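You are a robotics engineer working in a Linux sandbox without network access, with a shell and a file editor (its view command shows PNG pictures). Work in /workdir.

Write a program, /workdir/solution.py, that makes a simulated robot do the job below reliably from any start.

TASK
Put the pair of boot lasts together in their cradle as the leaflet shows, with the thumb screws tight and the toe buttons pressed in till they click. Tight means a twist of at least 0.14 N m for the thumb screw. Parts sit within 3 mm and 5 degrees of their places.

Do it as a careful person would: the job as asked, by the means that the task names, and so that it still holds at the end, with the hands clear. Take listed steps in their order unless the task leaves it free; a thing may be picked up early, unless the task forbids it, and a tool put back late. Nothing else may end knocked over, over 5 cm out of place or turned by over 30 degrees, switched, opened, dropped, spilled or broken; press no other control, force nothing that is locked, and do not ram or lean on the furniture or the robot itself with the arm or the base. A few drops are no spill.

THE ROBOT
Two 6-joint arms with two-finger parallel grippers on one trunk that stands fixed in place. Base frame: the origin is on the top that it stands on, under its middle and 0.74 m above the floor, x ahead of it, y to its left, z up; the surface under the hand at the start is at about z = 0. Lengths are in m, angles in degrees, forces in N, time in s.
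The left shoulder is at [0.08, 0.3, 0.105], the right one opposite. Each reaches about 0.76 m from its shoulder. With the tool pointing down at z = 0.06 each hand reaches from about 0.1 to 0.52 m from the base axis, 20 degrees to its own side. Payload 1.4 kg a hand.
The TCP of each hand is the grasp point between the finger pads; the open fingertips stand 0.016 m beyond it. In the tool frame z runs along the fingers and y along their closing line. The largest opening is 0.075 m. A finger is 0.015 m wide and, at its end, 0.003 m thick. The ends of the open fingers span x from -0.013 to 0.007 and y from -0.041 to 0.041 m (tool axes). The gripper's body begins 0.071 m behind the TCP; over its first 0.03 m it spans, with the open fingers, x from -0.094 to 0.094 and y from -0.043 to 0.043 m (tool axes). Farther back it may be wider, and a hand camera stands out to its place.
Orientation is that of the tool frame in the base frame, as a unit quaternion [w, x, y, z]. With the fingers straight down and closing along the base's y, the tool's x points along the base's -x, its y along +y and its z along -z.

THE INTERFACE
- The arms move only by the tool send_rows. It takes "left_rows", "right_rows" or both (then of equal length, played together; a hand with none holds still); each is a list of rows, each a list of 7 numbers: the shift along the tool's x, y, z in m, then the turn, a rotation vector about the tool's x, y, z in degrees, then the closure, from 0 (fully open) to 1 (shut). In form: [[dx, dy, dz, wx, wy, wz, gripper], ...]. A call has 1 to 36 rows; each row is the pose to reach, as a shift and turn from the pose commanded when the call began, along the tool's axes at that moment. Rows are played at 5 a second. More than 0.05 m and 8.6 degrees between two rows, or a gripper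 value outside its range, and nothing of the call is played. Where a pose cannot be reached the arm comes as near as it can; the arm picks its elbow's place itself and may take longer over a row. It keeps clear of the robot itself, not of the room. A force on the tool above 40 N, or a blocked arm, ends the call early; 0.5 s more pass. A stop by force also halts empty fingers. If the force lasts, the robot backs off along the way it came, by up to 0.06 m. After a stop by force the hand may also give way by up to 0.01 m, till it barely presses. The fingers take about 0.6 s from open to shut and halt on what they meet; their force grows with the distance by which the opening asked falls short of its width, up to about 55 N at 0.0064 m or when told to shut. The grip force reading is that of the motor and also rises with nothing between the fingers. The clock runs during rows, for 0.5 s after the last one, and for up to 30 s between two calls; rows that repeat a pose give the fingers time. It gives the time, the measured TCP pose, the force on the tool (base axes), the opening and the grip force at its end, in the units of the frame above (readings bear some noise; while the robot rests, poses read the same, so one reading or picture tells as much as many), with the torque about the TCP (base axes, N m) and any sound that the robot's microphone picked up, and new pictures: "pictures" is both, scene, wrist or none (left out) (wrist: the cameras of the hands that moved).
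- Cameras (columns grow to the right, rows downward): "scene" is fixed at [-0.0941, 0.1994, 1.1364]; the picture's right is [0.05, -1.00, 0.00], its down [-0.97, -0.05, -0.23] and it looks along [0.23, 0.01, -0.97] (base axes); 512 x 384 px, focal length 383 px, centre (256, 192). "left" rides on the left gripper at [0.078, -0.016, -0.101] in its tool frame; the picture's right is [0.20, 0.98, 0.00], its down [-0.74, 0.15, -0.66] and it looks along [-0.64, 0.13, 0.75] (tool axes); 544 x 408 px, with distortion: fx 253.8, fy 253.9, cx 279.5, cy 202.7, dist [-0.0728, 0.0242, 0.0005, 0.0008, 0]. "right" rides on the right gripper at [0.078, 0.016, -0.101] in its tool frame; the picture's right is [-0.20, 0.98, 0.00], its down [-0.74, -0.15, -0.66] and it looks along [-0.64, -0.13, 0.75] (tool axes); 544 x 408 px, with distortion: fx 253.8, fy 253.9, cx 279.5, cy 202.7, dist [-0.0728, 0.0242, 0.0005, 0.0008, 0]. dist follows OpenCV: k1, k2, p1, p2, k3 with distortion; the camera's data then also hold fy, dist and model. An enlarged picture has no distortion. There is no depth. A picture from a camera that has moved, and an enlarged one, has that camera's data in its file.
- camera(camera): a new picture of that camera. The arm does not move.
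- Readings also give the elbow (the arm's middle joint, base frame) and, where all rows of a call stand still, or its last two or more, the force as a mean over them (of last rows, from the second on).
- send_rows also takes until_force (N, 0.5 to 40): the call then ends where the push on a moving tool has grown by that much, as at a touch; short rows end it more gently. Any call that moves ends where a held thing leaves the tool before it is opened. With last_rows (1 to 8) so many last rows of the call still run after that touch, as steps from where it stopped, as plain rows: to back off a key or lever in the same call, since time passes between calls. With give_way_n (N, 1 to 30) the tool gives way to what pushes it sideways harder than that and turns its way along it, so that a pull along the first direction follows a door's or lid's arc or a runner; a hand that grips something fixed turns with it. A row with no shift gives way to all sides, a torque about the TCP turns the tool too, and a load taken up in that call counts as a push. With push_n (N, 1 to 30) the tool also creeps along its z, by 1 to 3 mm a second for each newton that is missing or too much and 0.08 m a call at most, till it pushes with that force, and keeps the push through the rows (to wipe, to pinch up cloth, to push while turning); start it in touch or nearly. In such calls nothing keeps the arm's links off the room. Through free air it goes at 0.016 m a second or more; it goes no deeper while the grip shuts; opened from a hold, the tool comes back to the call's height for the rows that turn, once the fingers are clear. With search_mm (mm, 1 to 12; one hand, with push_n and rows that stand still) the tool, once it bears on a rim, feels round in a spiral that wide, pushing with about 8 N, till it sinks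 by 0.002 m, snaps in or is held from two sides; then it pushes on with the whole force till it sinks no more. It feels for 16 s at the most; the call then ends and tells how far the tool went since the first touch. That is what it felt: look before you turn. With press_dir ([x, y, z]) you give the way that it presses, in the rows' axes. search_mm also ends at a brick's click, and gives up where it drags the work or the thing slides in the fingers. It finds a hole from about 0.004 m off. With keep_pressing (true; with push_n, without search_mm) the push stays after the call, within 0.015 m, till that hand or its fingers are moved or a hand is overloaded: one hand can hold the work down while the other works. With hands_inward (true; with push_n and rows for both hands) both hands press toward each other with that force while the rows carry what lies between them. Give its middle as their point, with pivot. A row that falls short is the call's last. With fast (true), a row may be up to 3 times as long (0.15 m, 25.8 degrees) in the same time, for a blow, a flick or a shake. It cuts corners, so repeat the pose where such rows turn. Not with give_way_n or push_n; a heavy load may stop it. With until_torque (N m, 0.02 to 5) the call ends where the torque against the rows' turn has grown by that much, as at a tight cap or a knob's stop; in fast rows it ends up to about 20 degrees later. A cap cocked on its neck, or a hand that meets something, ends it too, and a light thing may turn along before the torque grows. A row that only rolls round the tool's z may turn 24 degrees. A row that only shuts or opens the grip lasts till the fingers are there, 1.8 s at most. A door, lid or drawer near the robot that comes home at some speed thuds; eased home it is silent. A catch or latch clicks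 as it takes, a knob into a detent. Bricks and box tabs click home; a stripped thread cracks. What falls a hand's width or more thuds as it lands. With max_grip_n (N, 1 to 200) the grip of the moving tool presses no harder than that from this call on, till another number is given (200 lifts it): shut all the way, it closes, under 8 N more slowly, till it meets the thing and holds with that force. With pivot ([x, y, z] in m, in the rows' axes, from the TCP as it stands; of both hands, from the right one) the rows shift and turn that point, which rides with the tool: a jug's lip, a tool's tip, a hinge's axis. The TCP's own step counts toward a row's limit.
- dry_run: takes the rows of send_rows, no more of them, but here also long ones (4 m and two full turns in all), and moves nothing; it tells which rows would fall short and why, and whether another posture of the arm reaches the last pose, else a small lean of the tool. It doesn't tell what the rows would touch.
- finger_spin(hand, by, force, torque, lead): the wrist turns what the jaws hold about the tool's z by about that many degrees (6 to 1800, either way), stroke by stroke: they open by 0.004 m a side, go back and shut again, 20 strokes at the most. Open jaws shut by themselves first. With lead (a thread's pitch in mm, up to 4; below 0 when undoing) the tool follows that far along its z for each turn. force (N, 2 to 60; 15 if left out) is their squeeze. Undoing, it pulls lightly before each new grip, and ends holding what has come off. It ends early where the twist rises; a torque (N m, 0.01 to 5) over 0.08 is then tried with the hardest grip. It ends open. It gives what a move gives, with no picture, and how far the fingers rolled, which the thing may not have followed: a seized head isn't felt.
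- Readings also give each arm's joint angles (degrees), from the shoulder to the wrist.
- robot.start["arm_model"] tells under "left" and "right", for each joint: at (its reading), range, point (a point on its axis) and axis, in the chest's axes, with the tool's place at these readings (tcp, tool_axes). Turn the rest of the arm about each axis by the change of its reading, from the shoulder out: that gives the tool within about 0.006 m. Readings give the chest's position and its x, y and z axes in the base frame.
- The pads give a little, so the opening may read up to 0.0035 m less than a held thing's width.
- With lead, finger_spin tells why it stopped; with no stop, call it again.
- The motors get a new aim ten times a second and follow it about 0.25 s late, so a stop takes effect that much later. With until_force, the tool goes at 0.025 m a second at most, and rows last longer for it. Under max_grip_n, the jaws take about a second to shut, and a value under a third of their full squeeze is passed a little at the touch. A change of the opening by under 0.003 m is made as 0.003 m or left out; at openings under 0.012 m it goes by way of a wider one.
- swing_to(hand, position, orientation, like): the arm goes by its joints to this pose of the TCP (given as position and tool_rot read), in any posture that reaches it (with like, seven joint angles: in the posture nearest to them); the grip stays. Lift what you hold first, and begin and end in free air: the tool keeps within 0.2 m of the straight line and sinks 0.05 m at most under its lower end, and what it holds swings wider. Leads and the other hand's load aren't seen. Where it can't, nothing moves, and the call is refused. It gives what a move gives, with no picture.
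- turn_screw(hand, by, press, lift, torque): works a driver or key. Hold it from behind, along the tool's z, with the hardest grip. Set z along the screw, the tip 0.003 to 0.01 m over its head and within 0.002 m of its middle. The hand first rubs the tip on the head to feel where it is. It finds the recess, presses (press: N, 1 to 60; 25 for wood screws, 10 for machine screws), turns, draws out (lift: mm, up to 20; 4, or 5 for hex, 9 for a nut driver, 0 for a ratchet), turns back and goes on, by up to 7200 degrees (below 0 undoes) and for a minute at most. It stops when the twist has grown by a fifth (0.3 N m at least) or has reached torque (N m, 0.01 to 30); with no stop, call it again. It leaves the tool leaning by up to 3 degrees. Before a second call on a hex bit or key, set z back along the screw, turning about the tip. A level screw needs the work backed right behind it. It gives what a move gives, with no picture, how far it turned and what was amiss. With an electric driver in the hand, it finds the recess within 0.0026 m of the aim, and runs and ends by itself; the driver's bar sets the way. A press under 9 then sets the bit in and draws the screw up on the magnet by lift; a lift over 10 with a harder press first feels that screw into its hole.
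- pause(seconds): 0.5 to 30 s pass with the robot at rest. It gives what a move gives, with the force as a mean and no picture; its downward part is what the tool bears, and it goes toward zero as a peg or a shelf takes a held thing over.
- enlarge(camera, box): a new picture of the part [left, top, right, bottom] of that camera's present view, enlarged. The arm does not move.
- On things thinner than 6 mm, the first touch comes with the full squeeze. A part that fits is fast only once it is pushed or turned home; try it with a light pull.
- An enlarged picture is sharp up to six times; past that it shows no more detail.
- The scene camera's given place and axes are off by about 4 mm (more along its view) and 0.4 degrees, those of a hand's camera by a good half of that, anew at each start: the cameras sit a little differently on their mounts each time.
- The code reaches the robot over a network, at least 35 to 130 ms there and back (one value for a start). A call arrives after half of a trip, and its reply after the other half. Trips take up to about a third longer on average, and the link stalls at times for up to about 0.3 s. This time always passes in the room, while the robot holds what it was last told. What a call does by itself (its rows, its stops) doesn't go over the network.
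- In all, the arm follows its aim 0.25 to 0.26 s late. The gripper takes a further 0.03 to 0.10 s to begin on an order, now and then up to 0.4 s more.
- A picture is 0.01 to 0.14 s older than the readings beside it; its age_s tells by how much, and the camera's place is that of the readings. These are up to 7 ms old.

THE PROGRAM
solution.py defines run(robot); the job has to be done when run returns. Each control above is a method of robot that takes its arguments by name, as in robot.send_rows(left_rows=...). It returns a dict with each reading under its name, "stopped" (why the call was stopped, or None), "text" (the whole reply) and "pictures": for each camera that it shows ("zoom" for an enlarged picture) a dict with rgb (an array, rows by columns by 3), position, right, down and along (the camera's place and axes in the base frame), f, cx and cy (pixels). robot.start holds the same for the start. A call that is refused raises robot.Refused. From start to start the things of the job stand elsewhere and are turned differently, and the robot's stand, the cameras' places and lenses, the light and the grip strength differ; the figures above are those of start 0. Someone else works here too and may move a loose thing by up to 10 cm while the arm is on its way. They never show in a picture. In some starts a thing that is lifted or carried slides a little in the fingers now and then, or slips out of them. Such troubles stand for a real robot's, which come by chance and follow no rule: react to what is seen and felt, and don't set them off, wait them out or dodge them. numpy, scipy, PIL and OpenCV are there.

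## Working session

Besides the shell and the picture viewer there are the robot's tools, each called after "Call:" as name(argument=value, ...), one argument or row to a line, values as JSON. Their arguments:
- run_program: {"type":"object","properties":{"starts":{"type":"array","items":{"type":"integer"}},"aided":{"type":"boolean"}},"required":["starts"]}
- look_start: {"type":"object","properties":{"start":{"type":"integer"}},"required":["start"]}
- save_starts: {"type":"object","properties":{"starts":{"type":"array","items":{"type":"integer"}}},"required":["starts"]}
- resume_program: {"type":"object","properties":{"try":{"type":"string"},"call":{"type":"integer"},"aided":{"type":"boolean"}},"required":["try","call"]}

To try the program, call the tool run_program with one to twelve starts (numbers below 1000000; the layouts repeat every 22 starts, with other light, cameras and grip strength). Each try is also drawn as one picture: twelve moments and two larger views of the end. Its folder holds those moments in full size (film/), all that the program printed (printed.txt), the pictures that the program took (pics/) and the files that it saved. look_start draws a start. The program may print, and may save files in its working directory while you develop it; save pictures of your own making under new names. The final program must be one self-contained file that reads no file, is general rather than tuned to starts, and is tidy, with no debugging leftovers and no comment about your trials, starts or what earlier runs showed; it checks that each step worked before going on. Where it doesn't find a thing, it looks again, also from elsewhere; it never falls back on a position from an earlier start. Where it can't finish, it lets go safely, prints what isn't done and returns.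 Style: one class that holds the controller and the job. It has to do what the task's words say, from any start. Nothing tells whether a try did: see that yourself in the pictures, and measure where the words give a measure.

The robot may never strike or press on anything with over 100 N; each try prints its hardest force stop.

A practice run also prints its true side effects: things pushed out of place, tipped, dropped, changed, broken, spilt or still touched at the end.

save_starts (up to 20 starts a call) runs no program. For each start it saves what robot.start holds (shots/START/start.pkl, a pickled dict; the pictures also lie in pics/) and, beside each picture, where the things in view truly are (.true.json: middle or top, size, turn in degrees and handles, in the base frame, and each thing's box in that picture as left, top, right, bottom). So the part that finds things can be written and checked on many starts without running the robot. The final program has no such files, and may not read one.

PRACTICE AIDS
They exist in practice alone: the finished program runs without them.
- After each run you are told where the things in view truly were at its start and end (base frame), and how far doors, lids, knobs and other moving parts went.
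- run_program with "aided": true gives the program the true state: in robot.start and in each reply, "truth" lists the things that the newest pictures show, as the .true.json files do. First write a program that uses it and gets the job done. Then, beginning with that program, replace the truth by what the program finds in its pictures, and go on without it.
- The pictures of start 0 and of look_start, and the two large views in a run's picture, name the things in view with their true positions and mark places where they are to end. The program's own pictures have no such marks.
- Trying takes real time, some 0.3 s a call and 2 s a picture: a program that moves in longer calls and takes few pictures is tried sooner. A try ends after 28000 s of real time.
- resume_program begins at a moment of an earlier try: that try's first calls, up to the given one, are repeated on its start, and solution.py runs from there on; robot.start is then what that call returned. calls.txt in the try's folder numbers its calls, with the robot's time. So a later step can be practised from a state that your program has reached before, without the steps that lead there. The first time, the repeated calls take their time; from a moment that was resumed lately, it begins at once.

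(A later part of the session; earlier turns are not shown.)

```bash
cd /workdir; cat src/d_state.py
```

```text
# ------------------------------------------------------------------------------------------------- the robot's job

COLOURS = {'cradle': 'brown', 'heel': 'green', 'fore': 'green', 'instep': 'green', 'screw': 'brass',
           'thimble': 'steel', 'button': None}

# Patches that give a small part away: their tint, if not the part's own colour, their area, how far the part's origin
# lies above them, and the tilts at which the part can rest, with the patch's height. Lengths are in millimetres.
CLUES = {'screw': [Record(tint=None, area=330, rise=0, slack=1, rests=((82, 11), (180, 6), (0, 62)))],
         'thimble': [Record(tint='hollow', area=65, rise=-4, slack=1, rests=((0, 42),)),
                     Record(tint='grey', area=480, rise=15, slack=3, rests=((84, 9), (180, 19)))],
         'button': [Record(tint=None, area=200, rise=2, slack=1, rests=((90, 7), (180, 8), (0, 11)))]}

# The twist that a screw is given (N m), its thread's pitch (mm) and the forces tried on a button (N).
TWIST, PITCH, PUSHES = 0.22, 1.0, (14, 19, 25)
EMPTY = 0.003
HOPELESS = 30
LEAFLET_SLOPE, BACK_EDGE = 1.46, -0.04
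SAFE_HEIGHT = 0.11
PARKED = {'left': np.array([0., -10, 60, 70, 90, 0]), 'right': np.array([20., -10, 60, 70, 90, 0])}

# What is unknown of an arm, with standard deviations: for each joint its offset, its give under one N m, its play
# and a part that drifts as the arm moves; then the twists by which its foot and its camera's seat are off.
OFFSET, GIVE, PLAY, DRIFT, FOOT, SEAT = (slice(6 * i, 6 * i + 6) for i in range(6))
DRIFT_SIZE = np.array([0.12, 0.06, 0.07, 0.1, 0.12, 0.12])
ARM_DOUBT = np.r_[1, 1, 1, 2.5, 2.5, 3, 0.01, 0.1, 0.1, 0.6, 0.6, 0.01, [0.08] * 6, DRIFT_SIZE,
                  np.sqrt(np.diag(spread((1, 1, 2.5), (0.4, 0.6, 0.01)))), np.sqrt(np.diag(spread(2, 0.25)))]
USUAL_ERRORS = np.where(np.arange(36) == PLAY.start, -0.12, 0)

# By how many degrees a joint's command has to lead before the joint slips.
STICKING = 0.3

# How many degrees an arm keeps from postures in which it has failed, and how far the guard's model may be off.
SHUNNED, GUARD_DOUBT = 8, 6 * MM

# How far the hand goes, roughly, for one degree of each joint.
JOINT_LEVERS = np.array([0.4, 0.4, 0.35, 0.25, 0.2, 0.13]) * DEGREE


class LastAssembler:
    """Drives the two arms and puts the lasts together."""

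    def __init__(self, robot):
        self.robot = robot
        self.random = np.random.default_rng(0)
        self.doubt = np.zeros((0, 0))
        self.scene = Record(name='scene', errors=np.zeros(6), sightings=0,
                            slot=self.new_slot(np.diag(spread(8, 0.4))))
        self.arms = [Record(name=name, side=side, errors=USUAL_ERRORS.copy(), slot=self.new_slot(ARM_DOUBT ** 2),
                            q=None, sense=np.zeros(6), command=None, sag=np.zeros(6), grip=0.0, opening=FULL_OPENING,
                            held=None, hold=None, barred=[], sightings=0) for name, side in SIDES.items()]
        self.busy, self.latched, self.surveyed = self.arms[0], False, False
        self.cradle = self.new_thing('cradle', 'cradle', 0)
        self.parts = [self.new_thing(f'{name} {kind}', kind, side) for kind in ORIGINS for name, side in SIDES.items()]
        for part in self.parts:
            part.holds = [hold_of(part, *sizes) for sizes in HOLDS[part.kind]]
            part.cover = self.pair('instep')[part.side < 0]
        for source in self.arms + [self.scene]:
            source.table, source.samples = np.array([0.06, -0.18, 4.9]), []
        self.stand = stand_points()
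        self.clear = np.zeros((len(ROOM_LEVELS), *CELLS.shape[:2]), bool)
        self.clear[:, CELLS[:, 0, 0] < BACK_EDGE] = True
        self.no_leaflet = np.zeros(CELLS.shape[1], bool)
        self.wall, self.far, self.clutter, self.daring = 0.41, 0.4, None, 0.0
        self.views, self.unmapped, self.dismissed = [], [], []
        self.unsearched = np.ones(len(PLACES))
        self.note(robot.start)

    def new_slot(self, variances):
        """Room in the filter for some more unknowns."""
        size = len(self.doubt)
        self.doubt = np.diag(np.r_[np.diag(self.doubt), variances])
        return np.arange(size, len(self.doubt))

    def new_thing(self, name, kind, side):
        return Record(name=name, kind=kind, side=side, pose=None, last_seen=None, holder=None, seated=False, done=False,
                      shape=cradle_shape() if kind == 'cradle' else part_shape(kind, side),
                      colour=COLOURS[kind] or ('red' if side > 0 else 'blue'), slot=self.new_slot(np.ones(6)))

    # ------------------------------------------------------------------------------- what is where

    def known(self):
        return [thing for thing in [self.cradle] + self.parts if thing.pose is not None]

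    def world_pose(self, thing):
        return thing.pose if thing.holder is None else self.tool(thing.holder) @ thing.pose

    def misreading(self, arm, q, sense):
        """By how much the joints truly stand off their readings."""
        errors = arm.errors
        return errors[OFFSET] + errors[GIVE] * weight_torques(arm.side, q) + errors[PLAY] * sense + errors[DRIFT]

    def true_posture(self, arm):
        return arm.q + self.misreading(arm, arm.q, arm.sense)

    def foot(self, arm):
        return shift(*shoulder(arm.side)) @ from_twist(arm.errors[FOOT]) @ shift(*-shoulder(arm.side))

    def tool(self, arm, postures=None):
        """Where the tool truly is, now or in the given true postures."""
        return tool_pose(arm.side, self.true_posture(arm) if postures is None else postures, self.foot(arm))

    def postures(self, arm, tools):
        return posture(arm.side, inverse(self.foot(arm)) @ tools)

    def mount(self, arm):
        return camera_mount(arm.side) @ from_twist(arm.errors[SEAT])

    def note(self, reply):
        """Take in the readings of a reply; the drifting errors are forgotten as the arms move."""
        for arm in self.arms:
            q = np.delete(np.array(reply[f'{arm.name}_joint angles'], float), 2)
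            arm.opening = max(0.0, reply[f'{arm.name}_opening'])
            if arm.q is not None and np.abs(q - arm.q).max() > 0.05:
                moved = q - arm.q
                arm.sense = np.clip(arm.sense + 5 * moved, -1, 1)
                kept = np.exp(-0.1 - norm(moved) / 30 - np.abs(moved) / 15)
                slot = arm.slot[DRIFT]
                arm.errors[DRIFT] *= kept
                self.doubt[slot] *= kept[:, None]
                self.doubt[:, slot] *= kept
                self.doubt[slot, slot] += (1 - kept ** 2) * DRIFT_SIZE ** 2
            arm.q = q
        for sound in re.findall('snap|click|pop', reply.get('heard') or ''):
            self.latched = sound != 'pop'
        return reply

    def put(self, thing, place, lengths, angles, holder=None):
        """Start a thing's estimate anew; its doubts are in millimetres and degrees along its parent's axes."""
        thing.pose, thing.holder = place, holder
        self.doubt[thing.slot] = 0
        self.doubt[:, thing.slot] = 0
        self.loosen(thing, lengths, angles)

    def loosen(self, thing, lengths, angles):
        axes = twist_map(pose(thing.pose[:3, :3].T))
        axes[5] *= 0.001 if thing.kind in PROFILES else 1
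        self.doubt[np.ix_(thing.slot, thing.slot)] += axes @ spread(lengths, angles) @ axes.T

    def unsettle(self, part, degrees):
        """Allow that a held part has swung about the line between the finger pads."""
        axes = twist_map(inverse(part.pose) @ shift(0, 0, 8 * MM))
        self.doubt[np.ix_(part.slot, part.slot)] += axes @ spread(0.5, (0.5, degrees, 0.5)) @ axes.T

    def view_of(self, source, picture):
        view = make_view(picture)
        view.source, view.gripper = source, np.zeros((0, 3, 3))
        if source is not self.scene:
            view.q = posture(source.side, view.reported @ inverse(camera_mount(source.side)))
            view.q = view.q if np.abs(view.q - source.q).max() < 0.6 else source.q
            view.sense, source.q = source.sense, view.q
            view.gripper = apply(inverse(self.mount(source)), gripper_triangles(source.opening))
        view.camera = self.camera_of(view)[0]
        view.open = cv2.erode(255 - silhouette(view, view.gripper), np.ones((7, 7)))
        return view

    def camera_of(self, view):
        """Where the camera truly was, and how the filter's unknowns twist it in its own frame."""
        source, effect = view.source, np.zeros((6, len(self.doubt)))
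        effect[:, source.slot[-6:]] = np.eye(6)
        if source is self.scene:
            return view.reported @ from_twist(source.errors), effect
        frames = links(source.side, view.q + self.misreading(source, view.q, view.sense), self.foot(source))
        camera = frames[-1] @ self.mount(source)
        points, axes = joint_lines(source.side, frames)
        joints = twist_map(inverse(camera)) @ np.c_[np.cross(points, axes), axes].T * DEGREE
        for block, factor in ((OFFSET, 1), (GIVE, weight_torques(source.side, view.q)), (PLAY, view.sense), (DRIFT, 1)):
            effect[:, source.slot[block]] = joints * factor
        effect[:, source.slot[FOOT]] = twist_map(inverse(camera) @ self.foot(source) @ shift(*shoulder(source.side)))
        return camera, effect

    def aim_doubt(self, view):
        """By how many degrees the camera may have pointed elsewhere."""
        view.camera, effect = self.camera_of(view)
        return np.sqrt(np.trace(effect[3:] @ self.doubt @ effect[3:].T)) / DEGREE

    def expect(self, view, thing):
        """A thing's place in the camera's frame, and how the filter's unknowns twist it."""
        camera, effect = self.camera_of(view)
        if thing.holder is view.source:
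            place = inverse(self.mount(thing.holder)) @ thing.pose
            effect[:, thing.holder.slot[:-6]] = 0
        else:
            place = inverse(camera) @ self.world_pose(thing)
        effect[:, thing.slot] = -twist_map(place)
        return place, -effect

    def blockers(self, view, thing, place):
        """Triangles, in the camera's frame, of whatever may stand between the camera and a thing."""
        toward, extent = place[:3, 3], norm(thing.shape.sparse).max()
        triangles = [view.gripper]
        for other in self.known():
            if other is not thing and other is not self.cradle:
                there = inverse(view.camera) @ self.world_pose(other)
                nearest = toward * np.clip(there[:3, 3] @ toward / (toward @ toward), 0, 1)
                if norm(there[:3, 3] - nearest) < extent + norm(other.shape.sparse).max():
                    triangles.append(apply(there, other.shape.triangles))
        return np.concatenate(triangles)

    def absorb(self, view, thing, fit, looseness=0):
        """Kalman update from a fitted outline, iterated because the first corrections are large."""
        own = twist_map(fit.place)
        pixel = norm(fit.place[:3, 3]) / view.focal
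        blur = 0.3 * pixel / np.sqrt(np.var(fit.points, 0).sum())
        flaws = own @ (looseness + spread(0.1 + 0.1 * pixel / MM, 0.06 + blur / DEGREE * np.array(
            [1, 1, 1e3 if thing.kind in PROFILES else 0.5]))) @ own.T
        if thing.kind == 'button':
            top = twist_map(fit.place @ shift(0, 0, 4.5 * MM))
            flaws += top @ spread(0, 10) @ top.T
        scaling = 0.3 * blur if thing.kind == 'cradle' else blur + 0.05 * (thing.kind in PROFILES)
        flaws[:3, :3] += np.outer(fit.place[:3, 3], fit.place[:3, 3]) * scaling ** 2
        softening = np.linalg.inv(np.eye(6) + fit.information @ flaws)
        information, pull = softening @ fit.information, softening @ fit.pull
        done = np.zeros(len(self.doubt))
        for _ in range(3):
            place, effect = self.expect(view, thing)
            cross = self.doubt @ effect.T
            gain = cross @ np.linalg.inv(np.eye(6) + information @ effect @ cross)
            step = gain @ (information @ (to_twist(fit.place @ inverse(place)) + effect @ done) + pull) - done
            done += step
            for source in self.arms + [self.scene]:
                source.errors += step[source.slot]
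            for other in self.known():
                other.pose = other.pose @ from_twist(step[other.slot])
            if np.abs(step).max() < 0.2:
                break
        self.doubt -= gain @ information @ cross.T
        self.doubt = (self.doubt + self.doubt.T) / 2
        view.camera = self.camera_of(view)[0]

    def measure(self, view, thing, lengths=0.5, angles=0.4):
        """Fit a thing in a view, allowing that much beyond the filter's doubt; None if too little of it shows."""
        place, effect = self.expect(view, thing)
        if not in_picture(view, project(view, apply(place, thing.shape.sparse))).any():
            return None
        own = twist_map(place)
        doubt = 1.5 * effect @ self.doubt @ effect.T + own @ spread(lengths, angles) @ own.T
        return fit_edges(view, thing, place, doubt, self.blockers(view, thing, place))

    def try_at(self, view, thing, place, lengths, angles):
        """Fit a thing's shape near a supposed place in the room, whatever is known of the thing itself."""
        camera, effect = self.camera_of(view)
        local, own = inverse(camera) @ place, twist_map(inverse(camera) @ pose(position=place[:3, 3]))
        doubt = effect @ self.doubt @ effect.T + own @ spread(lengths, angles) @ own.T
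        return fit_edges(view, thing, local, doubt, self.blockers(view, thing, local))
```

```bash
cd /workdir; cat src/e_motion.py
```

```text
    # ------------------------------------------------------------------------------- room to move

    def arm_spheres(self, arm, postures, in_hand):
        """Centres and radii of spheres given in the tool frame, followed by those of the arm's links."""
        frames = links(arm.side, postures, self.foot(arm))
        groups = {6: in_hand, **ARM_SPHERES}
        return (np.concatenate([apply(frames[link], spheres[:, :3]) for link, spheres in groups.items()], -2),
                np.concatenate([spheres[:, 3] for spheres in groups.values()]))

    def other(self, arm):
        return self.arms[arm is self.arms[0]]

    def standing_points(self, without=None, later=False):
        """Points on the robot's stand and on all other things that no hand holds; now, or when it is a part's turn."""
        clouds = [self.stand]
        for thing in [self.cradle] + self.parts:
            later = later and thing is not without
            if later and thing is not self.cradle:
                clouds.append(apply(self.seat(thing), thing.shape.points))
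            elif thing.pose is not None and thing.holder is None and thing is not without:
                clouds.append(apply(thing.pose, thing.shape.points))
        return np.concatenate(clouds)

    def room(self, arm, without=None, floor=0.0, parked=False, later=False):
        """Everything that an arm has to keep clear of, with the other arm as it stands or as it will be parked."""
        other = self.other(arm)
        q = PARKED[other.name] if parked else self.true_posture(other)
        spheres = np.r_[np.column_stack(self.arm_spheres(other, q, self.carried(other))),
                        [(*shoulder(other.side)[:2], z, 0.043) for z in (0.05, 0.1, 0.15, 0.19)]]
        clouds = [self.standing_points(without, later), self.clutter_points(),
                  sphere_points(spheres[spheres[:, 3] > 9 * MM] + [0, 0, 0, 0.018])]
        return Record(tree=cKDTree(np.concatenate(clouds), balanced_tree=False), floor=floor)

    def gaps(self, arm, postures, room, in_hand):
        """Free distance round each sphere of hand and arm, and then the guard's, for a stack of true postures."""
        centres, radii = self.arm_spheres(arm, postures, in_hand)
        free = np.minimum(room.tree.query(centres, distance_upper_bound=0.085, eps=0.1)[0], 0.085)
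        free = np.minimum(free, centres[..., 2] - np.maximum(room.floor, self.support(centres)))
        free = np.minimum(free, self.wall - centres[..., 1])
        upper_arm, hand = links(arm.side, postures, self.foot(arm))[1], slice(len(in_hand))
        local = apply(inverse(upper_arm), centres[:, hand])
        free[:, hand] = np.minimum(free[:, hand], segment_distance(local, (0, 0, 0), (0, 0, 0.264)) - 0.04)
        return np.c_[free - radii, guard_gap(postures - arm.errors[OFFSET]) + GUARD_DOUBT]

    def within_limits(self, arm, postures):
        """Degrees that true postures have to spare; negative out of reach, close above the shoulder or if barred."""
        q = postures - arm.errors[OFFSET]
        upper, lower, hand = np.moveaxis(np.cumsum(q[..., 1:4], -1) * DEGREE, -1, 0)
        ahead = 0.02 + 0.264 * np.sin(upper) + 0.245 * np.sin(lower) - 0.06 * np.cos(lower) + 0.074 * np.sin(hand)
        spare = np.nan_to_num(np.minimum(np.minimum(q - LOWEST, HIGHEST - q).min(-1), (ahead - 0.06) * 300), nan=-99)
        if arm.barred:
            spare = np.minimum(spare, cKDTree(arm.barred).query(np.nan_to_num(postures))[0] - SHUNNED)
        return spare

    def leaned(self, arm, tools):
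        """A stack of tool poses, each leaning outward as far as the arm needs to reach it well."""
        axes = unit(np.cross(tools[:, :3, 3] - shoulder(arm.side), [0, 0, 1]))
        tools, spare = tools.copy(), self.within_limits(arm, self.postures(arm, tools))
        for _ in range(3):
            short = np.flatnonzero(spare < 8)
            if len(short):
                tried = pose(Rotation.from_rotvec(axes[short] * 5 * DEGREE).as_matrix() @ tools[short, :3, :3],
                             tools[short, :3, 3])
                gained = self.within_limits(arm, self.postures(arm, tried))
                better = gained >= spare[short]
                tools[short[better]], spare[short[better]] = tried[better], gained[better]
        return tools

    def carried(self, arm, opening=None):
        """Spheres of the hand and of what it holds."""
        spheres = hand_spheres(arm.side, arm.opening if opening is None else opening)
        if arm.held is None:
            return spheres
        points = apply(arm.held.pose, thin(arm.held.shape.points, 0.016 if arm.held.kind in BLOCKS else 0.008))
        return np.r_[spheres, np.c_[points, np.full(len(points), 3 * MM)]]

    def free_way(self, arm, start, end, room, in_hand, margin):
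        """Whether the straight way in joint space keeps the margin, or no less than its two ends do."""
        shares = np.linspace(0, 1, 3 + int(np.abs(end - start) @ JOINT_LEVERS / 0.03))
        postures = start + np.outer(shares, end - start)
        spare = self.within_limits(arm, postures)
        if spare.min() < min(0, spare[0], spare[-1]):
            return False
        gaps = self.gaps(arm, postures, room, in_hand)
        travel = shares[:, None] * (np.abs(end - start) @ JOINT_LEVERS)
        needed = np.minimum(gaps[0] + 0.1 * travel, gaps[-1] + 0.1 * travel[::-1]) - 3 * MM
        return bool(np.all(gaps >= np.minimum(margin, needed)))

    def route(self, arm, goal, room, in_hand, margin):
        """Postures from the present one to the goal by a short free way, or None."""
        start = self.true_posture(arm)
        if self.free_way(arm, start, goal, room, in_hand, margin):
            return [start, goal]
        scales = self.random.uniform(0.15, 1, (900, 1))
        stops = start + self.random.random((900, 1)) * (goal - start)
        stops += scales * (self.random.normal(size=(900, 6)) * [12, 14, 14, 18, 12, 25] + [0, -14, -14, 0, 0, 0])
        stops = stops[self.within_limits(arm, stops) > 2]
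        stops = stops[self.gaps(arm, stops, room, in_hand).min(1) > margin + 5 * MM]
        outward, inward = (np.abs(stops - end) @ JOINT_LEVERS for end in (start, goal))
        firsts, lasts = [], []
        for stop in stops[np.argsort(outward + inward)[:90]]:
            first, last = (self.free_way(arm, end, stop, room, in_hand, margin) for end in (start, goal))
            if first and last:
                return [start, stop, goal]
            for a, b in [(stop, b) for b in lasts[:3] if first] + [(a, stop) for a in firsts[:3] if last]:
                if self.free_way(arm, a, b, room, in_hand, margin):
                    return [start, a, b, goal]
            firsts += [stop] * first
            lasts += [stop] * last
        return None

    # ------------------------------------------------------------------------------- moving

    def resync(self, arm):
        """Make the commanded pose known again, by commanding the pose that the arm reads."""
        arm.command = tool_pose(arm.side, np.clip(arm.q + arm.sag, LOWEST + 0.5, HIGHEST - 0.5))
        x, y, z, w = Rotation.from_matrix(arm.command[:3, :3]).as_quat().tolist()
        try:
            self.note(self.robot.swing_to(hand=arm.name, position=arm.command[:3, 3].tolist(),
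                                          orientation=[w, x, y, z], like=np.insert(arm.q, 2, 0).tolist()))
        except self.robot.Refused:
            self.log('resync refused')

    def rows(self, arm, commands):
        twists = to_twist(inverse(arm.command) @ commands)
        rows = np.c_[twists[:, :3], unwound(twists[:, 3:]) / DEGREE, np.full(len(twists), arm.grip)]
        return {f'{arm.name}_rows': rows.tolist()}

    def send(self, arm, commands, **options):
        """Play commanded tool poses as rows; gives the last reply, with 'complete' false if it ended early."""
        for first in range(0, len(commands), 36):
            rows = self.rows(arm, commands[first:first + 36])
            reply = self.note(self.robot.send_rows(**rows, pictures='none', **options))
            reply['complete'] = not reply['stopped'] and 'out of reach' not in reply['text']
            if not reply['complete']:
                arm.command = tool_pose(arm.side, arm.q + arm.sag)
                break
            arm.command = commands[first:first + 36][-1]
        return reply

    def commands_for(self, arm, postures):
        """Tool poses to command so that the arm truly passes through these postures, and the last readings due."""
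        lead, sense, leads, senses = np.zeros(6), arm.sense, [], []
        for step in np.diff(postures, axis=0, prepend=self.true_posture(arm)[None]):
            lead, sense = np.clip(lead + 6 * step, -1, 1), np.clip(sense + 5 * step, -1, 1)
            leads.append(lead)
            senses.append(sense)
        readings = postures - self.misreading(arm, postures, np.array(senses))
        aims = np.clip(readings + arm.sag + STICKING * np.array(leads), LOWEST + 0.3, HIGHEST - 0.3)
        return tool_pose(arm.side, aims), readings[-1]

    def paced(self, commands, speed):
        """Rows along a finely sampled way that start and end gently; speed is in metres a second."""
        steps = to_twist(inverse(commands[:-1]) @ commands[1:])
        rows = np.maximum(norm(steps[:, :3]) / (speed / 5), norm(steps[:, 3:]) / (min(8, 2 + 30 * speed) * DEGREE))
        rows = np.r_[0, np.cumsum(rows + 1e-9)]
        count = int(np.ceil(rows[-1] + min(1.3, rows[-1])))
        pace = np.minimum(1, 0.55 * np.minimum(np.arange(count) + 1, count - np.arange(count) - 0.2))
        where = np.interp(np.cumsum(pace) / pace.sum() * rows[-1], rows, np.arange(len(rows)))
        before = np.minimum(where.astype(int), len(steps) - 1)
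        return commands[before] @ from_twist(steps[before] * (where - before)[:, None])

    def follow(self, arm, legs, speed, learn=1.0, **options):
        """Move along legs of finely sampled true postures, and learn that share of the arm's sag at the end."""
        commands, due = self.commands_for(arm, np.concatenate(legs))
        rows, last = [], arm.command
        for leg in np.split(commands, np.cumsum([len(leg) for leg in legs[:-1]], dtype=int)):
            miss = to_twist(inverse(leg[0]) @ last)
            rows.append(self.paced(leg @ from_twist(np.outer(np.linspace(1, 0, len(leg)), miss)), speed))
            last = rows[-1][-1]
        reply = self.send(arm, np.concatenate(rows + [last[None]]), **options)
        self.log('~', learn, due - arm.q, (self.tool(arm)[:3, 3] - self.tool(arm, legs[-1][-1])[:3, 3]) / MM, legs[-1][-1] - legs[0][0])
        if reply['complete']:
            arm.sag = np.clip(arm.sag + learn * (due - arm.q), -6, 6)
        else:
            self.resync(arm)
        return reply

    def steer(self, arm, goals, speed=0.05, learn=0.6, **options):
        """Move the tool straight through one or more poses; false if they are out of reach or the arm is stopped."""
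        tools = np.r_[self.tool(arm)[None], np.reshape(goals, (-1, 4, 4))]
        legs = [self.postures(arm, blend(a, b, np.linspace(0, 1, 12))) for a, b in zip(tools, tools[1:])]
        if np.isnan(legs).any():
            return False
        return self.follow(arm, legs, speed, learn, **options)['complete']

    def permitted(self, arm, way, onward):
        """Whether the robot would let an arm go a way and onward, once it is under way; bars what it won't."""
        postures = np.r_[way[np.linspace(0, len(way) - 1, 37 - len(onward)).astype(int)[1:]], onward]
        text = self.robot.dry_run(**self.rows(arm, self.commands_for(arm, postures)[0]))['text']
        short = [int(row) - 1 for row in re.findall(r'\d+', text.partition('(')[0])]
        short = [row for count, row in enumerate(short) if row != count or row > 8]
        on_way = [row for row in short if row < 36 - len(onward)]
        arm.barred += list(postures[on_way or short[-1:]])
        if short:
            self.log('barred', arm.name, postures[short[0]], short[0], len(short), guard_gap(postures[short[0]] - arm.errors[OFFSET]) / MM, text.partition('(')[2][:70])
        return not short

    def travel(self, arm, goal, room=None, onward=np.zeros((0, 6))):
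        """Go to a true posture through free air; false if there is no way there and onward, or the arm was stopped."""
        room, in_hand = room or self.room(arm), self.carried(arm, max(arm.opening, FULL_OPENING * (1 - arm.grip)))
        for margin in (0.022, 0.022, 0.012, 0.012, 0.006):
            if self.within_limits(arm, np.r_[goal[None], onward]).min() <= 0:
                break
            stops = self.route(arm, goal, room, in_hand, margin)
            legs = stops and [np.linspace(a, b, 40) for a, b in zip(stops, stops[1:])]
            if legs and self.permitted(arm, np.concatenate(legs), onward):
                reply = self.follow(arm, legs, 0.22, 0.85)
                if not reply['complete'] and 'left the tool' not in (reply['stopped'] or ''):
                    self.back_off(arm, np.concatenate(legs))
                return reply['complete']
        return False

    def back_off(self, arm, postures):
        """After a stop on a way, bar what lies just ahead and go a little way back."""
        along = np.cumsum(norm(np.diff(postures, axis=0, prepend=postures[:1])))
        here = along[norm(postures - self.true_posture(arm)).argmin()]
        arm.barred.append(postures[np.abs(along - here - 3).argmin()])
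        self.follow(arm, [np.linspace(self.true_posture(arm), postures[np.abs(along - here + 8).argmin()], 12)], 0.08, 0)

    def set_opening(self, arm, opening, **options):
        grip = 1 - min(opening / FULL_OPENING, 1)
        if abs(grip - arm.grip) > 0.01:
            arm.grip = grip
            self.send(arm, np.stack([arm.command] * 3), **options)

    def park(self, arm):
        """Lift an arm out of the way of the other one and of the fixed camera."""
        for _ in range(3):
            if np.abs(self.true_posture(arm) - PARKED[arm.name]).max() < 8 or self.travel(arm, PARKED[arm.name]):
                return
            arm.barred = [q for q in arm.barred if norm(q - PARKED[arm.name]) > 2 * SHUNNED]
            self.withdraw(arm, up=LIFT)

    def wake(self, arm):
        """Shut the fingers and rise from the pose in which the arm was left."""
        self.resync(arm)
        arm.grip = 1.0
        self.follow(arm, [np.linspace(self.true_posture(arm), PARKED[arm.name], 40)], 0.2)
```

```bash
cd /workdir; cat src/f_search.py
```

```text
    # ------------------------------------------------------------------------------- looking

    def photograph(self, source):
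        """A new picture; it also tells more of how the table's colour looks to this camera."""
        view = self.view_of(source, self.robot.camera(camera=source.name)['pictures'][source.name])
        places = CELLS[8:68:2, 20:158:2].reshape(-1, 3)
        places = places[(seen_at(view, view.open, places) > 0) & (self.support(places) == 0)]
        if len(places) > 50 and len(source.samples) < 12:
            samples = sample(shades(view), project(view, apply(inverse(view.camera), places))[None])[0]
            source.samples.append(samples[(norm(samples[:, :2] - [0.06, -0.18]) < 0.16) & (samples[:, 2] > 4)])
            samples = np.concatenate(source.samples + [source.table[None]])
            source.table = np.median(samples, 0)
            for width in (0.06, 0.04, 0.03):
                source.table = np.exp(-(norm((samples - source.table)[:, :2]) / width) ** 2) @ np.c_[
                    samples, np.ones(len(samples))]
                source.table = source.table[:3] / source.table[3]
        return view

    def zoom(self, view, points):
        """An enlarged picture round these points of the room, or None if it would show no more than the view."""
        pixels = project(view, apply(inverse(view.camera), points))
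        pixels = pixels[in_picture(view, pixels, 0)]
        if len(pixels) == 0:
            return None
        low, high = pixels.min(0), pixels.max(0)
        half = view.size / 2 * max(1 / 5, np.max((high - low + 24) / view.size))
        if half[0] > 0.4 * view.size[0]:
            return None
        middle = np.clip((low + high) / 2, half, view.size - half)
        box = np.r_[np.ceil(middle - half), np.floor(middle + half)].astype(int).tolist()
        reply = self.robot.enlarge(camera=view.source.name, box=box)
        return self.view_of(view.source, reply['pictures']['zoom'])

    def showing(self, view, thing, place):
        """Shares of a thing's telling surface that show its own colour and the ground's; zeros if it is hidden."""
        points = thing.shape.points
        if thing.kind == 'screw' or thing.kind == 'thimble' and (view.camera @ place)[2, 2] > 0.5:
            points = points[points[:, 2] > (-5 if thing.kind == 'screw' else 3.5) * MM]
        points = apply(place, points[::1 + len(points) // 250])
        shown = in_picture(view, project(view, points)) & ~hidden(points, self.blockers(view, thing, place))
        if shown.mean() < (0.1 if thing.kind not in PROFILES else 0.3):
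            return 0, 0
        points = apply(view.camera, points[shown])
        own = tint(view, 'grey' if thing.kind == 'thimble' else thing.colour)
        return seen_at(view, own, points).mean(), seen_at(view, ground(view), points).mean()

    def convincing(self, view, thing, fit):
        if fit is None or fit.share < 0.4 or fit.matched.sum() < 14:
            return False
        own, bare = self.showing(view, thing, fit.place)
        return bare < 0.5 or own > 0.2 if thing.kind == 'thimble' else own > 0.5 or thing.kind == 'cradle'

    def track(self, view, things):
        """Follow things in a view, the largest first, and give up those that have left their place."""
        seen = []
        for thing in sorted(things, key=lambda thing: -len(thing.shape.points)):
            fit = self.measure(view, thing)
            if self.convincing(view, thing, fit):
                self.absorb(view, thing, fit)
                seen.append(thing.name)
            elif fit and thing.holder is None and (thing.kind in BLOCKS or thing.kind in PROFILES and not thing.seated):
                if self.aim_doubt(view) < 1 and self.showing(view, thing, self.expect(view, thing)[0])[1] > 0.7:
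                    self.lose(thing)
        return seen

    def register(self, view):
        """Fit the cradle and the blocks in it as one thing, which finds the camera's aim even from far off."""
        seated, edges = [part for part in self.parts if part.seated and part.kind in BLOCKS], []
        for thing in [self.cradle] + seated if seated and view.source is not self.scene else []:
            place, local = self.expect(view, thing)[0], inverse(self.cradle.pose) @ thing.pose
            points, directions = outline(view, thing, place, self.blockers(view, thing, place))
            edges += list(zip(apply(local, points), directions @ local[:3, :3].T))
        if len(edges) < 200:
            return
        work = Record(kind='work', colour='work', edges=np.array(edges))
        place, effect = self.expect(view, self.cradle)
        doubt, best = effect @ self.doubt @ effect.T, None
        for lengths, angles in ((1, 0.3), (4, 1.2), (8, 2.5)):
            fit = fit_edges(view, work, place, 1.5 * doubt + spread(lengths, angles), None)
            if fit and (best is None or fit.share > best.share + 0.05):
                best = fit
            if best and best.share > GOOD_SHARE or view.camera[2, 3] < 0.4 * norm(place[:3, 3]):
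                break
        if best and best.share > 0.4:
            miss = to_twist(best.place @ inverse(place))
            surprise = miss @ np.linalg.solve(doubt + spread(0.7, 0.2), miss)
            slot = view.source.slot[OFFSET]
            self.doubt[slot, slot] += np.clip(surprise / 15 - 1, 0, 10) * 0.1
            (surprise > 15 or best.share < 0.55) and self.log('reg', lengths, best.share, surprise, to_twist(inverse(place) @ best.place) / np.r_[[MM] * 3, [DEGREE] * 3])
            self.absorb(view, self.cradle, best, spread(0.8, 0.2))

    def observe(self, source):
        """Take a picture, follow what is known in it and seek what is not."""
        view = self.photograph(source)
        self.register(view)
        view.seen = self.track(view, self.known())
        source.sightings += bool(view.seen)
        self.views = self.views[-20:] + [view]
        self.unmapped.append(view)
        if self.cradle.pose is None:
            self.seek_cradle(view)
        elif source is not self.scene:
            self.seek_blocks()
            self.seek_small_parts(view)
            self.tick_off(view)
        self.map_room()
        return view

    # ------------------------------------------------------------------------------- the map of the table

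    def support(self, places):
        """Height of the table or the cradle under these places."""
        if self.cradle.pose is None:
            return np.zeros(places.shape[:-1])
        return cradle_heights(apply(inverse(self.cradle.pose), places))

    def map_room(self):
        """Room is clear where a well-aimed picture shows the ground through it, and where known things lie."""
        aimed = [self.cradle.pose is not None and self.aim_doubt(view) < 0.9 for view in self.unmapped]
        for view in [view for view, good in zip(self.unmapped, aimed) if good]:
            fixed = view.source is self.scene
            plate = silhouette(view, apply(inverse(view.camera) @ self.cradle.pose, self.cradle.shape.triangles))
            bare = cv2.medianBlur(np.maximum(tint(view, 'table'), ground(view) & cv2.dilate(plate, np.ones((7, 7)))), 3)
            bare = cv2.erode(bare & view.open, np.ones((7, 7) if fixed else (3, 3)))
            points = layers(ROOM_LEVELS)
            self.clear |= (seen_at(view, bare, points) > 0.5) & (fixed | (norm(points - view.camera[:3, 3]) < 0.65))
            slope = np.linspace(0.03, 0.09, 7)[:, None, None] * [1, 0, LEAFLET_SLOPE] + CELLS[0] * [0, 1, 0]
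            self.no_leaflet |= seen_at(view, bare, slope + [self.far + 0.015, 0, 0]).mean(0) > 0.55
        self.unmapped = [view for view, good in zip(self.unmapped, aimed) if not good][-8:]
        for thing in self.known():
            if thing.holder is None:
                self.clear |= footprint(apply(thing.pose, thing.shape.points))
        rows = np.flatnonzero(self.clear[0, CELLS[:, 0, 0] >= BACK_EDGE].sum(0) >= 8)
        self.wall = max(self.wall, CELLS[0, rows.max(initial=0), 1] + CELL / 2)
        self.clutter = None

    def leaflet_columns(self):
        possible = ~self.no_leaflet & (CELLS[0, :, 1] < self.wall)
        return cv2.morphologyEx(np.uint8(possible), cv2.MORPH_OPEN, np.ones((19, 1)))[:, 0] > 0

    def clutter_points(self):
        """Points on what may stand about besides the parts: small things, the sloping leaflets, the back wall."""
        if self.clutter is None:
            filled = np.logical_and.accumulate(~self.clear)
            inner = np.stack([cv2.erode(layer.astype(np.uint8), np.ones((3, 3))) > 0 for layer in filled])
            inner &= np.r_[filled[1:], filled[:1] & False]
            slopes = grid(np.arange(0, 0.2, 0.008), CELLS[0, self.leaflet_columns(), 1])
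            self.clutter = np.r_[layers(ROOM_LEVELS + 4 * MM - self.daring)[filled & ~inner],
                                 np.c_[slopes + [self.far, 0], slopes[:, 0] * LEAFLET_SLOPE],
                                 grid([self.far + 0.28], CELLS[0, ::3, 1], np.arange(0, 0.5, 0.024))]
        return self.clutter

    # ------------------------------------------------------------------------------- finding things

    def seek_cradle(self, view):
        """The cradle is the large brown rectangle before the robot."""
        points = layers([PLATE_TOP * MM])
        evidence = seen_at(view, tint(view, 'brown') & view.open, points)
        evidence -= seen_at(view, tint(view, 'table') & view.open, points)
        evidence *= (points[..., 0] > -0.03) & (points[..., 0] < 0.6)
        places = grid(np.arange(-0.176, 0.18, CELL), np.arange(-0.144, 0.15, CELL), [0])
        inside = np.all(np.abs(places[:, :2]) < PLATE * MM, 1)
        score, place = next(best_matches(np.float32(evidence), np.where(inside, 1, -0.4) / inside.sum(), places,
                                         range(-24, 25, 3)))[0]
        if score < 0.3:
            return
        doubt = self.aim_doubt(view)
        self.put(self.cradle, place, (10 + 5 * doubt, 10 + 5 * doubt, 0.3), (0.05, 0.05, 3 + doubt))
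        if self.track(view, [self.cradle]) or view.source is self.scene:
            self.far = apply(self.cradle.pose, self.cradle.shape.sparse)[:, 0].max()
        else:
            self.cradle.pose = None

    def missing(self, kinds):
        return [part for part in self.parts if part.pose is None and part.kind in kinds]

    def seek_blocks(self):
        """Match the missing blocks to the room that looks green from every side, and check them by their edges."""
        views = [view for view in self.views if self.missing(BLOCKS) and view.source is not self.scene
                 and self.aim_doubt(view) < 1.5]
        if not views:
            return
        points = layers(BLOCK_LEVELS)
        green, other = np.zeros((2, *points.shape[:-1]), np.float32)
        for view in views:
            covered = [apply(inverse(view.camera) @ self.world_pose(part), part.shape.triangles)
                       for part in self.known() if part.kind in BLOCKS]
            usable = view.open & ~silhouette(view, np.concatenate(covered + [np.zeros((0, 3, 3))]))
            weight = ramp(norm(points - view.camera[:3, 3]), 0.8, 0.3)
            green += weight * seen_at(view, tint(view, 'green') & usable, points)
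            other += weight * seen_at(view, (ground(view) | tint(view, 'pale')) & usable, points)
        evidence = (green - 2 * other) / (green + 2 * other + 0.2)
        for part in self.known():
            if part.kind in BLOCKS and part.holder is None:
                evidence[:, footprint(apply(part.pose, part.shape.points))] = -0.5
        for kind, pair in ((kind, self.pair(kind)) for kind in BLOCKS if self.missing([kind])):
            for matches in best_matches(evidence, *block_template(self.missing([kind])[0].shape), range(0, 360, 10)):
                matches = [place for score, place in matches if score > max(0.4, 0.75 * matches[0][0])]
                if matches and self.check_block(pair, matches, views):
                    return self.seek_blocks()

    def pair(self, kind):
        return [part for part in self.parts if part.kind == kind]

    def check_block(self, pair, matches, views):
        """Fit both mirror forms at the best matches, in the views that show most; keep the one that convinces."""
        tried, outcomes = [], []
        for place in matches:
            if len(tried) == 5 or any(norm(rotation_vector(inverse(place) @ old)) < 25 * DEGREE for old in tried):
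                continue
            tried.append(place)
            points = apply(place, 0.85 * pair[0].shape.sparse)
            shown = np.array([seen_at(view, tint(view, 'green') & view.open, points).mean() for view in views])
            merit = ramp(shown, 0.45, 0.85) / [norm(view.camera[:3, 3] - place[:3, 3]) for view in views]
            best = [views[i] for i in np.argsort(-merit)[:2] if merit[i] > max(1, 0.6 * merit.max())]
            for part in pair if any(view is late for view in best for late in views[-2:]) else []:
                fits = [self.try_at(view, part, place, (5, 5, 0.3), (0.2, 0.2, 7)) for view in best]
                shares = [fit.share if self.convincing(view, part, fit) else 0 for view, fit in zip(best, fits)]
                if max(shares) > 0:
                    chosen = int(np.argmax(shares))
                    outcomes.append((np.mean(shares), part, best[chosen], fits[chosen]))
        outcomes.sort(key=lambda outcome: -outcome[0])
        if not outcomes:
            return False
        self.log(pair[0].kind, [(o[1].name[0], round(float(o[0]), 2)) for o in outcomes])
        share, part, view, fit = outcomes[0]
        if share < 0.55 or part.holder or part.seated or any(
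                rival is not part and other > share - 0.12 for other, rival, *_ in outcomes):
            return False
        if part.pose is not None:
            part.pose = None
            return False
        self.put(part, level(view.camera @ fit.place, 0), (10, 10, 0.2), (0.1, 0.1, 5))
        self.absorb(view, part, fit)
        return True

    def seek_small_parts(self, view):
        """Enlarge each patch that may be a missing small part, and try the part there in each way it can rest."""
        for part in {part.colour: part for part in self.missing(PROFILES) if self.aim_doubt(view) < 1.5}.values():
            for clue in CLUES[part.kind][:1 + self.surveyed]:
                patches = np.uint8(tint(view, clue.tint or part.colour) > 128)
                _, _, stats, middles = cv2.connectedComponentsWithStats(patches)
                for pixel, area in zip(middles[1:], stats[1:, 4]):
                    wanted = [other for other in self.missing(PROFILES) if other.colour == part.colour]
                    spot = at_height(view, pixel, (clue.rests[0][1] + 3) * MM)
                    distance = norm(spot - view.camera[:3, 3])
                    if (wanted and 0.3 < area * (distance / MM / view.focal) ** 2 / clue.area < 3.3 and distance < 0.55
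                            and self.promising(view, part, clue, spot)):
                        close = self.zoom(view, spot + grid(*[[-1, 1]] * 2, [0]) * 1.1 * norm(part.shape.points).max())
                        if not self.check_small_part(close or view, wanted[0], clue, spot):
                            self.dismissed.append((clue, part.colour, spot, distance))

    def promising(self, view, part, clue, spot):
        """Whether a patch is worth a closer look: its surroundings fit, and it is neither known nor dismissed."""
        core, rim, around = (spot + circle(0, 0, 0, size) * MM for size in (2, 8, 16 + clue.area // 300 * 6))
        if seen_at(view, view.open, around).mean() < 0.85 or seen_at(view, ground(view), around).mean() < 0.25:
            return False
        if clue.tint == 'hollow':
            dark, bright = (seen_at(view, view.rgb[..., 1], ring) for ring in (core, rim))
            if np.percentile(dark, 85) > 0.6 * np.percentile(bright, 15) or seen_at(
                    view, tint(view, 'green'), rim).mean() > 0.4:
                return False
        distance = norm(spot - view.camera[:3, 3])
        tries = sum(1 if distance < 0.75 * far else 1.5 for old, colour, there, far in self.dismissed
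                    if old is clue and colour == part.colour and norm(there - spot) < 0.015)
        return tries < 3 and not any(other.colour == part.colour and norm(
            apply(self.world_pose(other), other.shape.sparse)[:, :2] - spot[:2]).min() < 0.012 for other in self.known())

    def resting(self, part, clue, view, pixel):
        """Poses in which a small part may rest with its telling patch on a pixel."""
        for tilt, height in clue.rests:
            spot = at_height(view, pixel, height * MM)
            spot = at_height(view, pixel, height * MM + self.support(spot[None])[0])
            for yaw in range(0, 360, 24) if 0 < tilt < 180 else [0]:
                place = shift(*spot) @ turn(Z, yaw) @ turn(Y, tilt) @ shift(0, 0, clue.rise * MM)
                if part.kind != 'button' and 0 < tilt < 180:
                    length = part.shape.points[:, 2].min() + 0.003
                    head, tip = self.support(apply(place, np.array([[0, 0, 0], [0, 0, length]])))
                    place = place @ turn(Y, (head - tip) / length / DEGREE)
                yield place

    def proven(self, clue, fit):
        """Whether a fit holds also in the places that tell a small part from things like it."""
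        heights = fit.points[:, 2] / MM
        tests = {'hollow': [(heights > 3.5, 0.55)], 'grey': [(heights > -4.5, 0.48), (heights < -7, 0.55)],
                 None: [(heights < -7, 0.35)]}[clue.tint]
        return all(fit.matched[where].sum() >= share * where.sum() for where, share in tests)

    def check_small_part(self, view, part, clue, spot):
        pixel = project(view, apply(inverse(view.camera), spot[None]))[0]
        tried = [(self.try_at(view, part, place, (clue.slack, clue.slack, 2.5), (2, 2, 9)), place)
                 for place in self.resting(part, clue, view, pixel)]
        tried = [(fit, place) for fit, place in tried if self.convincing(view, part, fit) and self.proven(clue, fit)]
        fit, place = max(tried, key=lambda pair: (pair[0].matched - 0.3).sum(), default=(None, None))
        self.log(part.name, clue.tint, spot, fit and round(fit.share, 2), len(tried))
        if fit is None or fit.share < 0.48:
            return False
        even = np.ptp(self.support(apply(place, part.shape.points))) == 0 and place[2, 3] < 0.055
        self.put(part, place, (15, 15, 0.5 if even else 3), (1, 1, 30) if even else (6, 6, 30))
        self.absorb(view, part, fit)
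        return True

    def log(self, *items):
        pass

    # ------------------------------------------------------------------------------- where to look from

    def lookouts(self, arm, room, around=None):
        """Random free postures of an arm with closed fingers; near a place in the room if one is given."""
        q = self.random.uniform([-150, -35, 25, 15, 40, -110], [150, 60, 150, 84, 140, 110], (20000, 6))
        q = q[self.within_limits(arm, q) > 3]
        tools = self.tool(arm, q)
        cameras = tools @ self.mount(arm)
        keep = (cameras[:, 2, 2] < -0.35) & (tools[:, 2, 3] > room.floor + 0.04) & (tools[:, 1, 3] < self.wall)
        if around is not None:
            seen = apply(inverse(cameras), around[None])[:, 0]
            keep &= (seen[:, 2] > 0.7 * norm(seen)) & (seen[:, 1] < 0)
            keep &= norm(seen) <= np.sort(norm(seen[keep]))[:900].max(initial=0)
        q = q[keep][:1500]
        return q[self.gaps(arm, q, room, self.carried(arm, 0.0)).min(1) > 0.025][:500]

    def sight(self, arm, postures, points):
        """Pixels to the millimetre at which each posture's camera would show each point; 0 where it would not."""
        cameras = self.tool(arm, postures) @ self.mount(arm)
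        seen = apply(inverse(cameras), points).astype(np.float32)
        depth = np.maximum(seen[..., 2], 0.02)
        across, down = seen[..., 0] / depth, seen[..., 1] / depth
        shown = (np.abs(across) < 0.9) & (down > -0.68) & (down < np.minimum(0.35, 1.2 * np.abs(across) - 0.3))
        spheres = [(0.06, 0.3 * side, z, 0.045) for side in (1, -1) for z in (0.03, 0.1)]
        spheres += [(-0.27 * z, 0, z, 0.045) for z in (0.03, 0.1, 0.17)]
        spheres += [(*centre, radius) for thing in self.known() if thing.kind in BLOCKS and thing.holder is None
                    for centre, radius in zip(apply(thing.pose, BULK[thing.kind][:, :3]), BULK[thing.kind][:, 3])]
        spheres = np.array(spheres)
        spheres = spheres[np.max(norm(spheres[:, None, :3] - points), 1) > 1.3 * spheres[:, 3]]
        own, radii = self.arm_spheres(arm, postures, np.zeros((0, 4)))
        centres = apply(inverse(cameras), np.concatenate([np.tile(spheres[:, :3], (len(own), 1, 1)), own[:, :3]], 1))
        distance, rays = norm(seen), unit(seen)
        for centre, radius in zip(np.moveaxis(centres.astype(np.float32), 1, 0), np.r_[spheres[:, 3], radii]):
            along = (rays @ centre[..., None])[..., 0]
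            shown &= (along < 0) | (along > distance) | (np.sum(centre ** 2, -1)[:, None] - along ** 2 > radius ** 2)
        steepness = np.clip((cameras[:, None, 2, 3] - points[:, 2]) / distance, 0, 1)
        return shown * 0.254 / distance * np.sqrt(steepness)

    def tick_off(self, view):
        """Places need less searching once a picture has shown them, above all if it showed them bare."""
        shown = ramp(self.sight(view.source, self.true_posture(view.source)[None], PLACES)[0], 0.25, 0.7)
        bare = seen_at(view, cv2.erode(ground(view) & view.open, np.ones((9, 9))), PLACES)
        self.unsearched *= 1 - shown * (0.4 + 0.55 * bare) * (self.aim_doubt(view) < 1.5)

    def scan(self, arm, places, needs, count, enough=lambda: False, around=None):
        """Look at places from up to so many sides, each time from where most of the present needs are met."""
        used = []
        while len(used) < count and not enough():
            self.set_opening(arm, 0.0)
            room = self.room(arm, floor=SAFE_HEIGHT if self.missing(BLOCKS) else 0.05)
            postures, weights = self.lookouts(arm, room, around), needs()
            wanted = np.flatnonzero(weights > 0.3 * np.quantile(weights, 0.97) * self.random.random(len(weights)))
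            if len(wanted) == 0 or len(postures) == 0:
                return
            wanted = self.random.permutation(wanted)[:500]
            gains = ramp(self.sight(arm, postures, places[wanted]), 0.25, 0.75) @ weights[wanted]
            cameras = self.tool(arm, postures) @ self.mount(arm)
            for camera in used:
                gains *= ramp(norm(cameras[:, :3, 3] - camera[:3, 3]) + 0.2 * norm(cameras[:, :3, 2] - camera[:3, 2]),
                              0.04, 0.2)
            order = np.argsort(-gains / (1.5 + np.abs(postures - arm.q) @ JOINT_LEVERS))[:4]
            if gains[order[0]] < 0.03 * weights[wanted].sum() or not any(
                    self.travel(arm, postures[i], room) for i in order):
                return
            used.append(self.observe(arm).camera)

    def employ(self, arm):
        """Get an arm ready to work: the other one is parked, and this one has seen enough to know how it stands."""
        self.park(self.other(arm))
        self.busy = arm
        marks = np.concatenate([apply(thing.pose, thing.shape.sparse[::4]) for thing in self.known()
                                if thing.holder is None])
        self.scan(arm, marks, lambda: np.ones(len(marks)), 5, lambda: arm.sightings >= 2)

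    def find_cradle(self):
        self.observe(self.scene)
        ahead = (np.abs(PLACES[:, :2] - [0.3, 0]) < [0.15, 0.5]).all(1)
        for arm in self.arms:
            self.scan(arm, PLACES, lambda: 1.0 * ahead, 8, lambda: self.cradle.pose is not None)
            self.park(arm)
        return self.cradle.pose is not None

    def search(self, likely, enough, rounds=3):
        """Search the table with either arm till enough is found; likely weighs the places."""
        def needs():
            taken = footprint(np.concatenate([apply(thing.pose, thing.shape.points) for thing in self.known()
                                              if thing.kind in BLOCKS] + [CELLS[0, :1]]))
            taken[CELLS[:, 0, 0] > self.far + 0.02] |= self.leaflet_columns() & self.no_leaflet.any()
            return self.unsearched * likely * ~taken[cells_under(PLACES)] * (PLACES[:, 1] < self.wall + 0.06)

        for _ in range(rounds):
            for arm in sorted(self.arms, key=lambda arm: -arm.side * (likely @ PLACES[:, 1])):
                if enough():
                    return
                self.employ(arm)
                self.scan(arm, PLACES, needs, 12, enough)
            if not enough():
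                self.unsearched, likely = np.sqrt(self.unsearched) + 0.1, likely + 0.05
```

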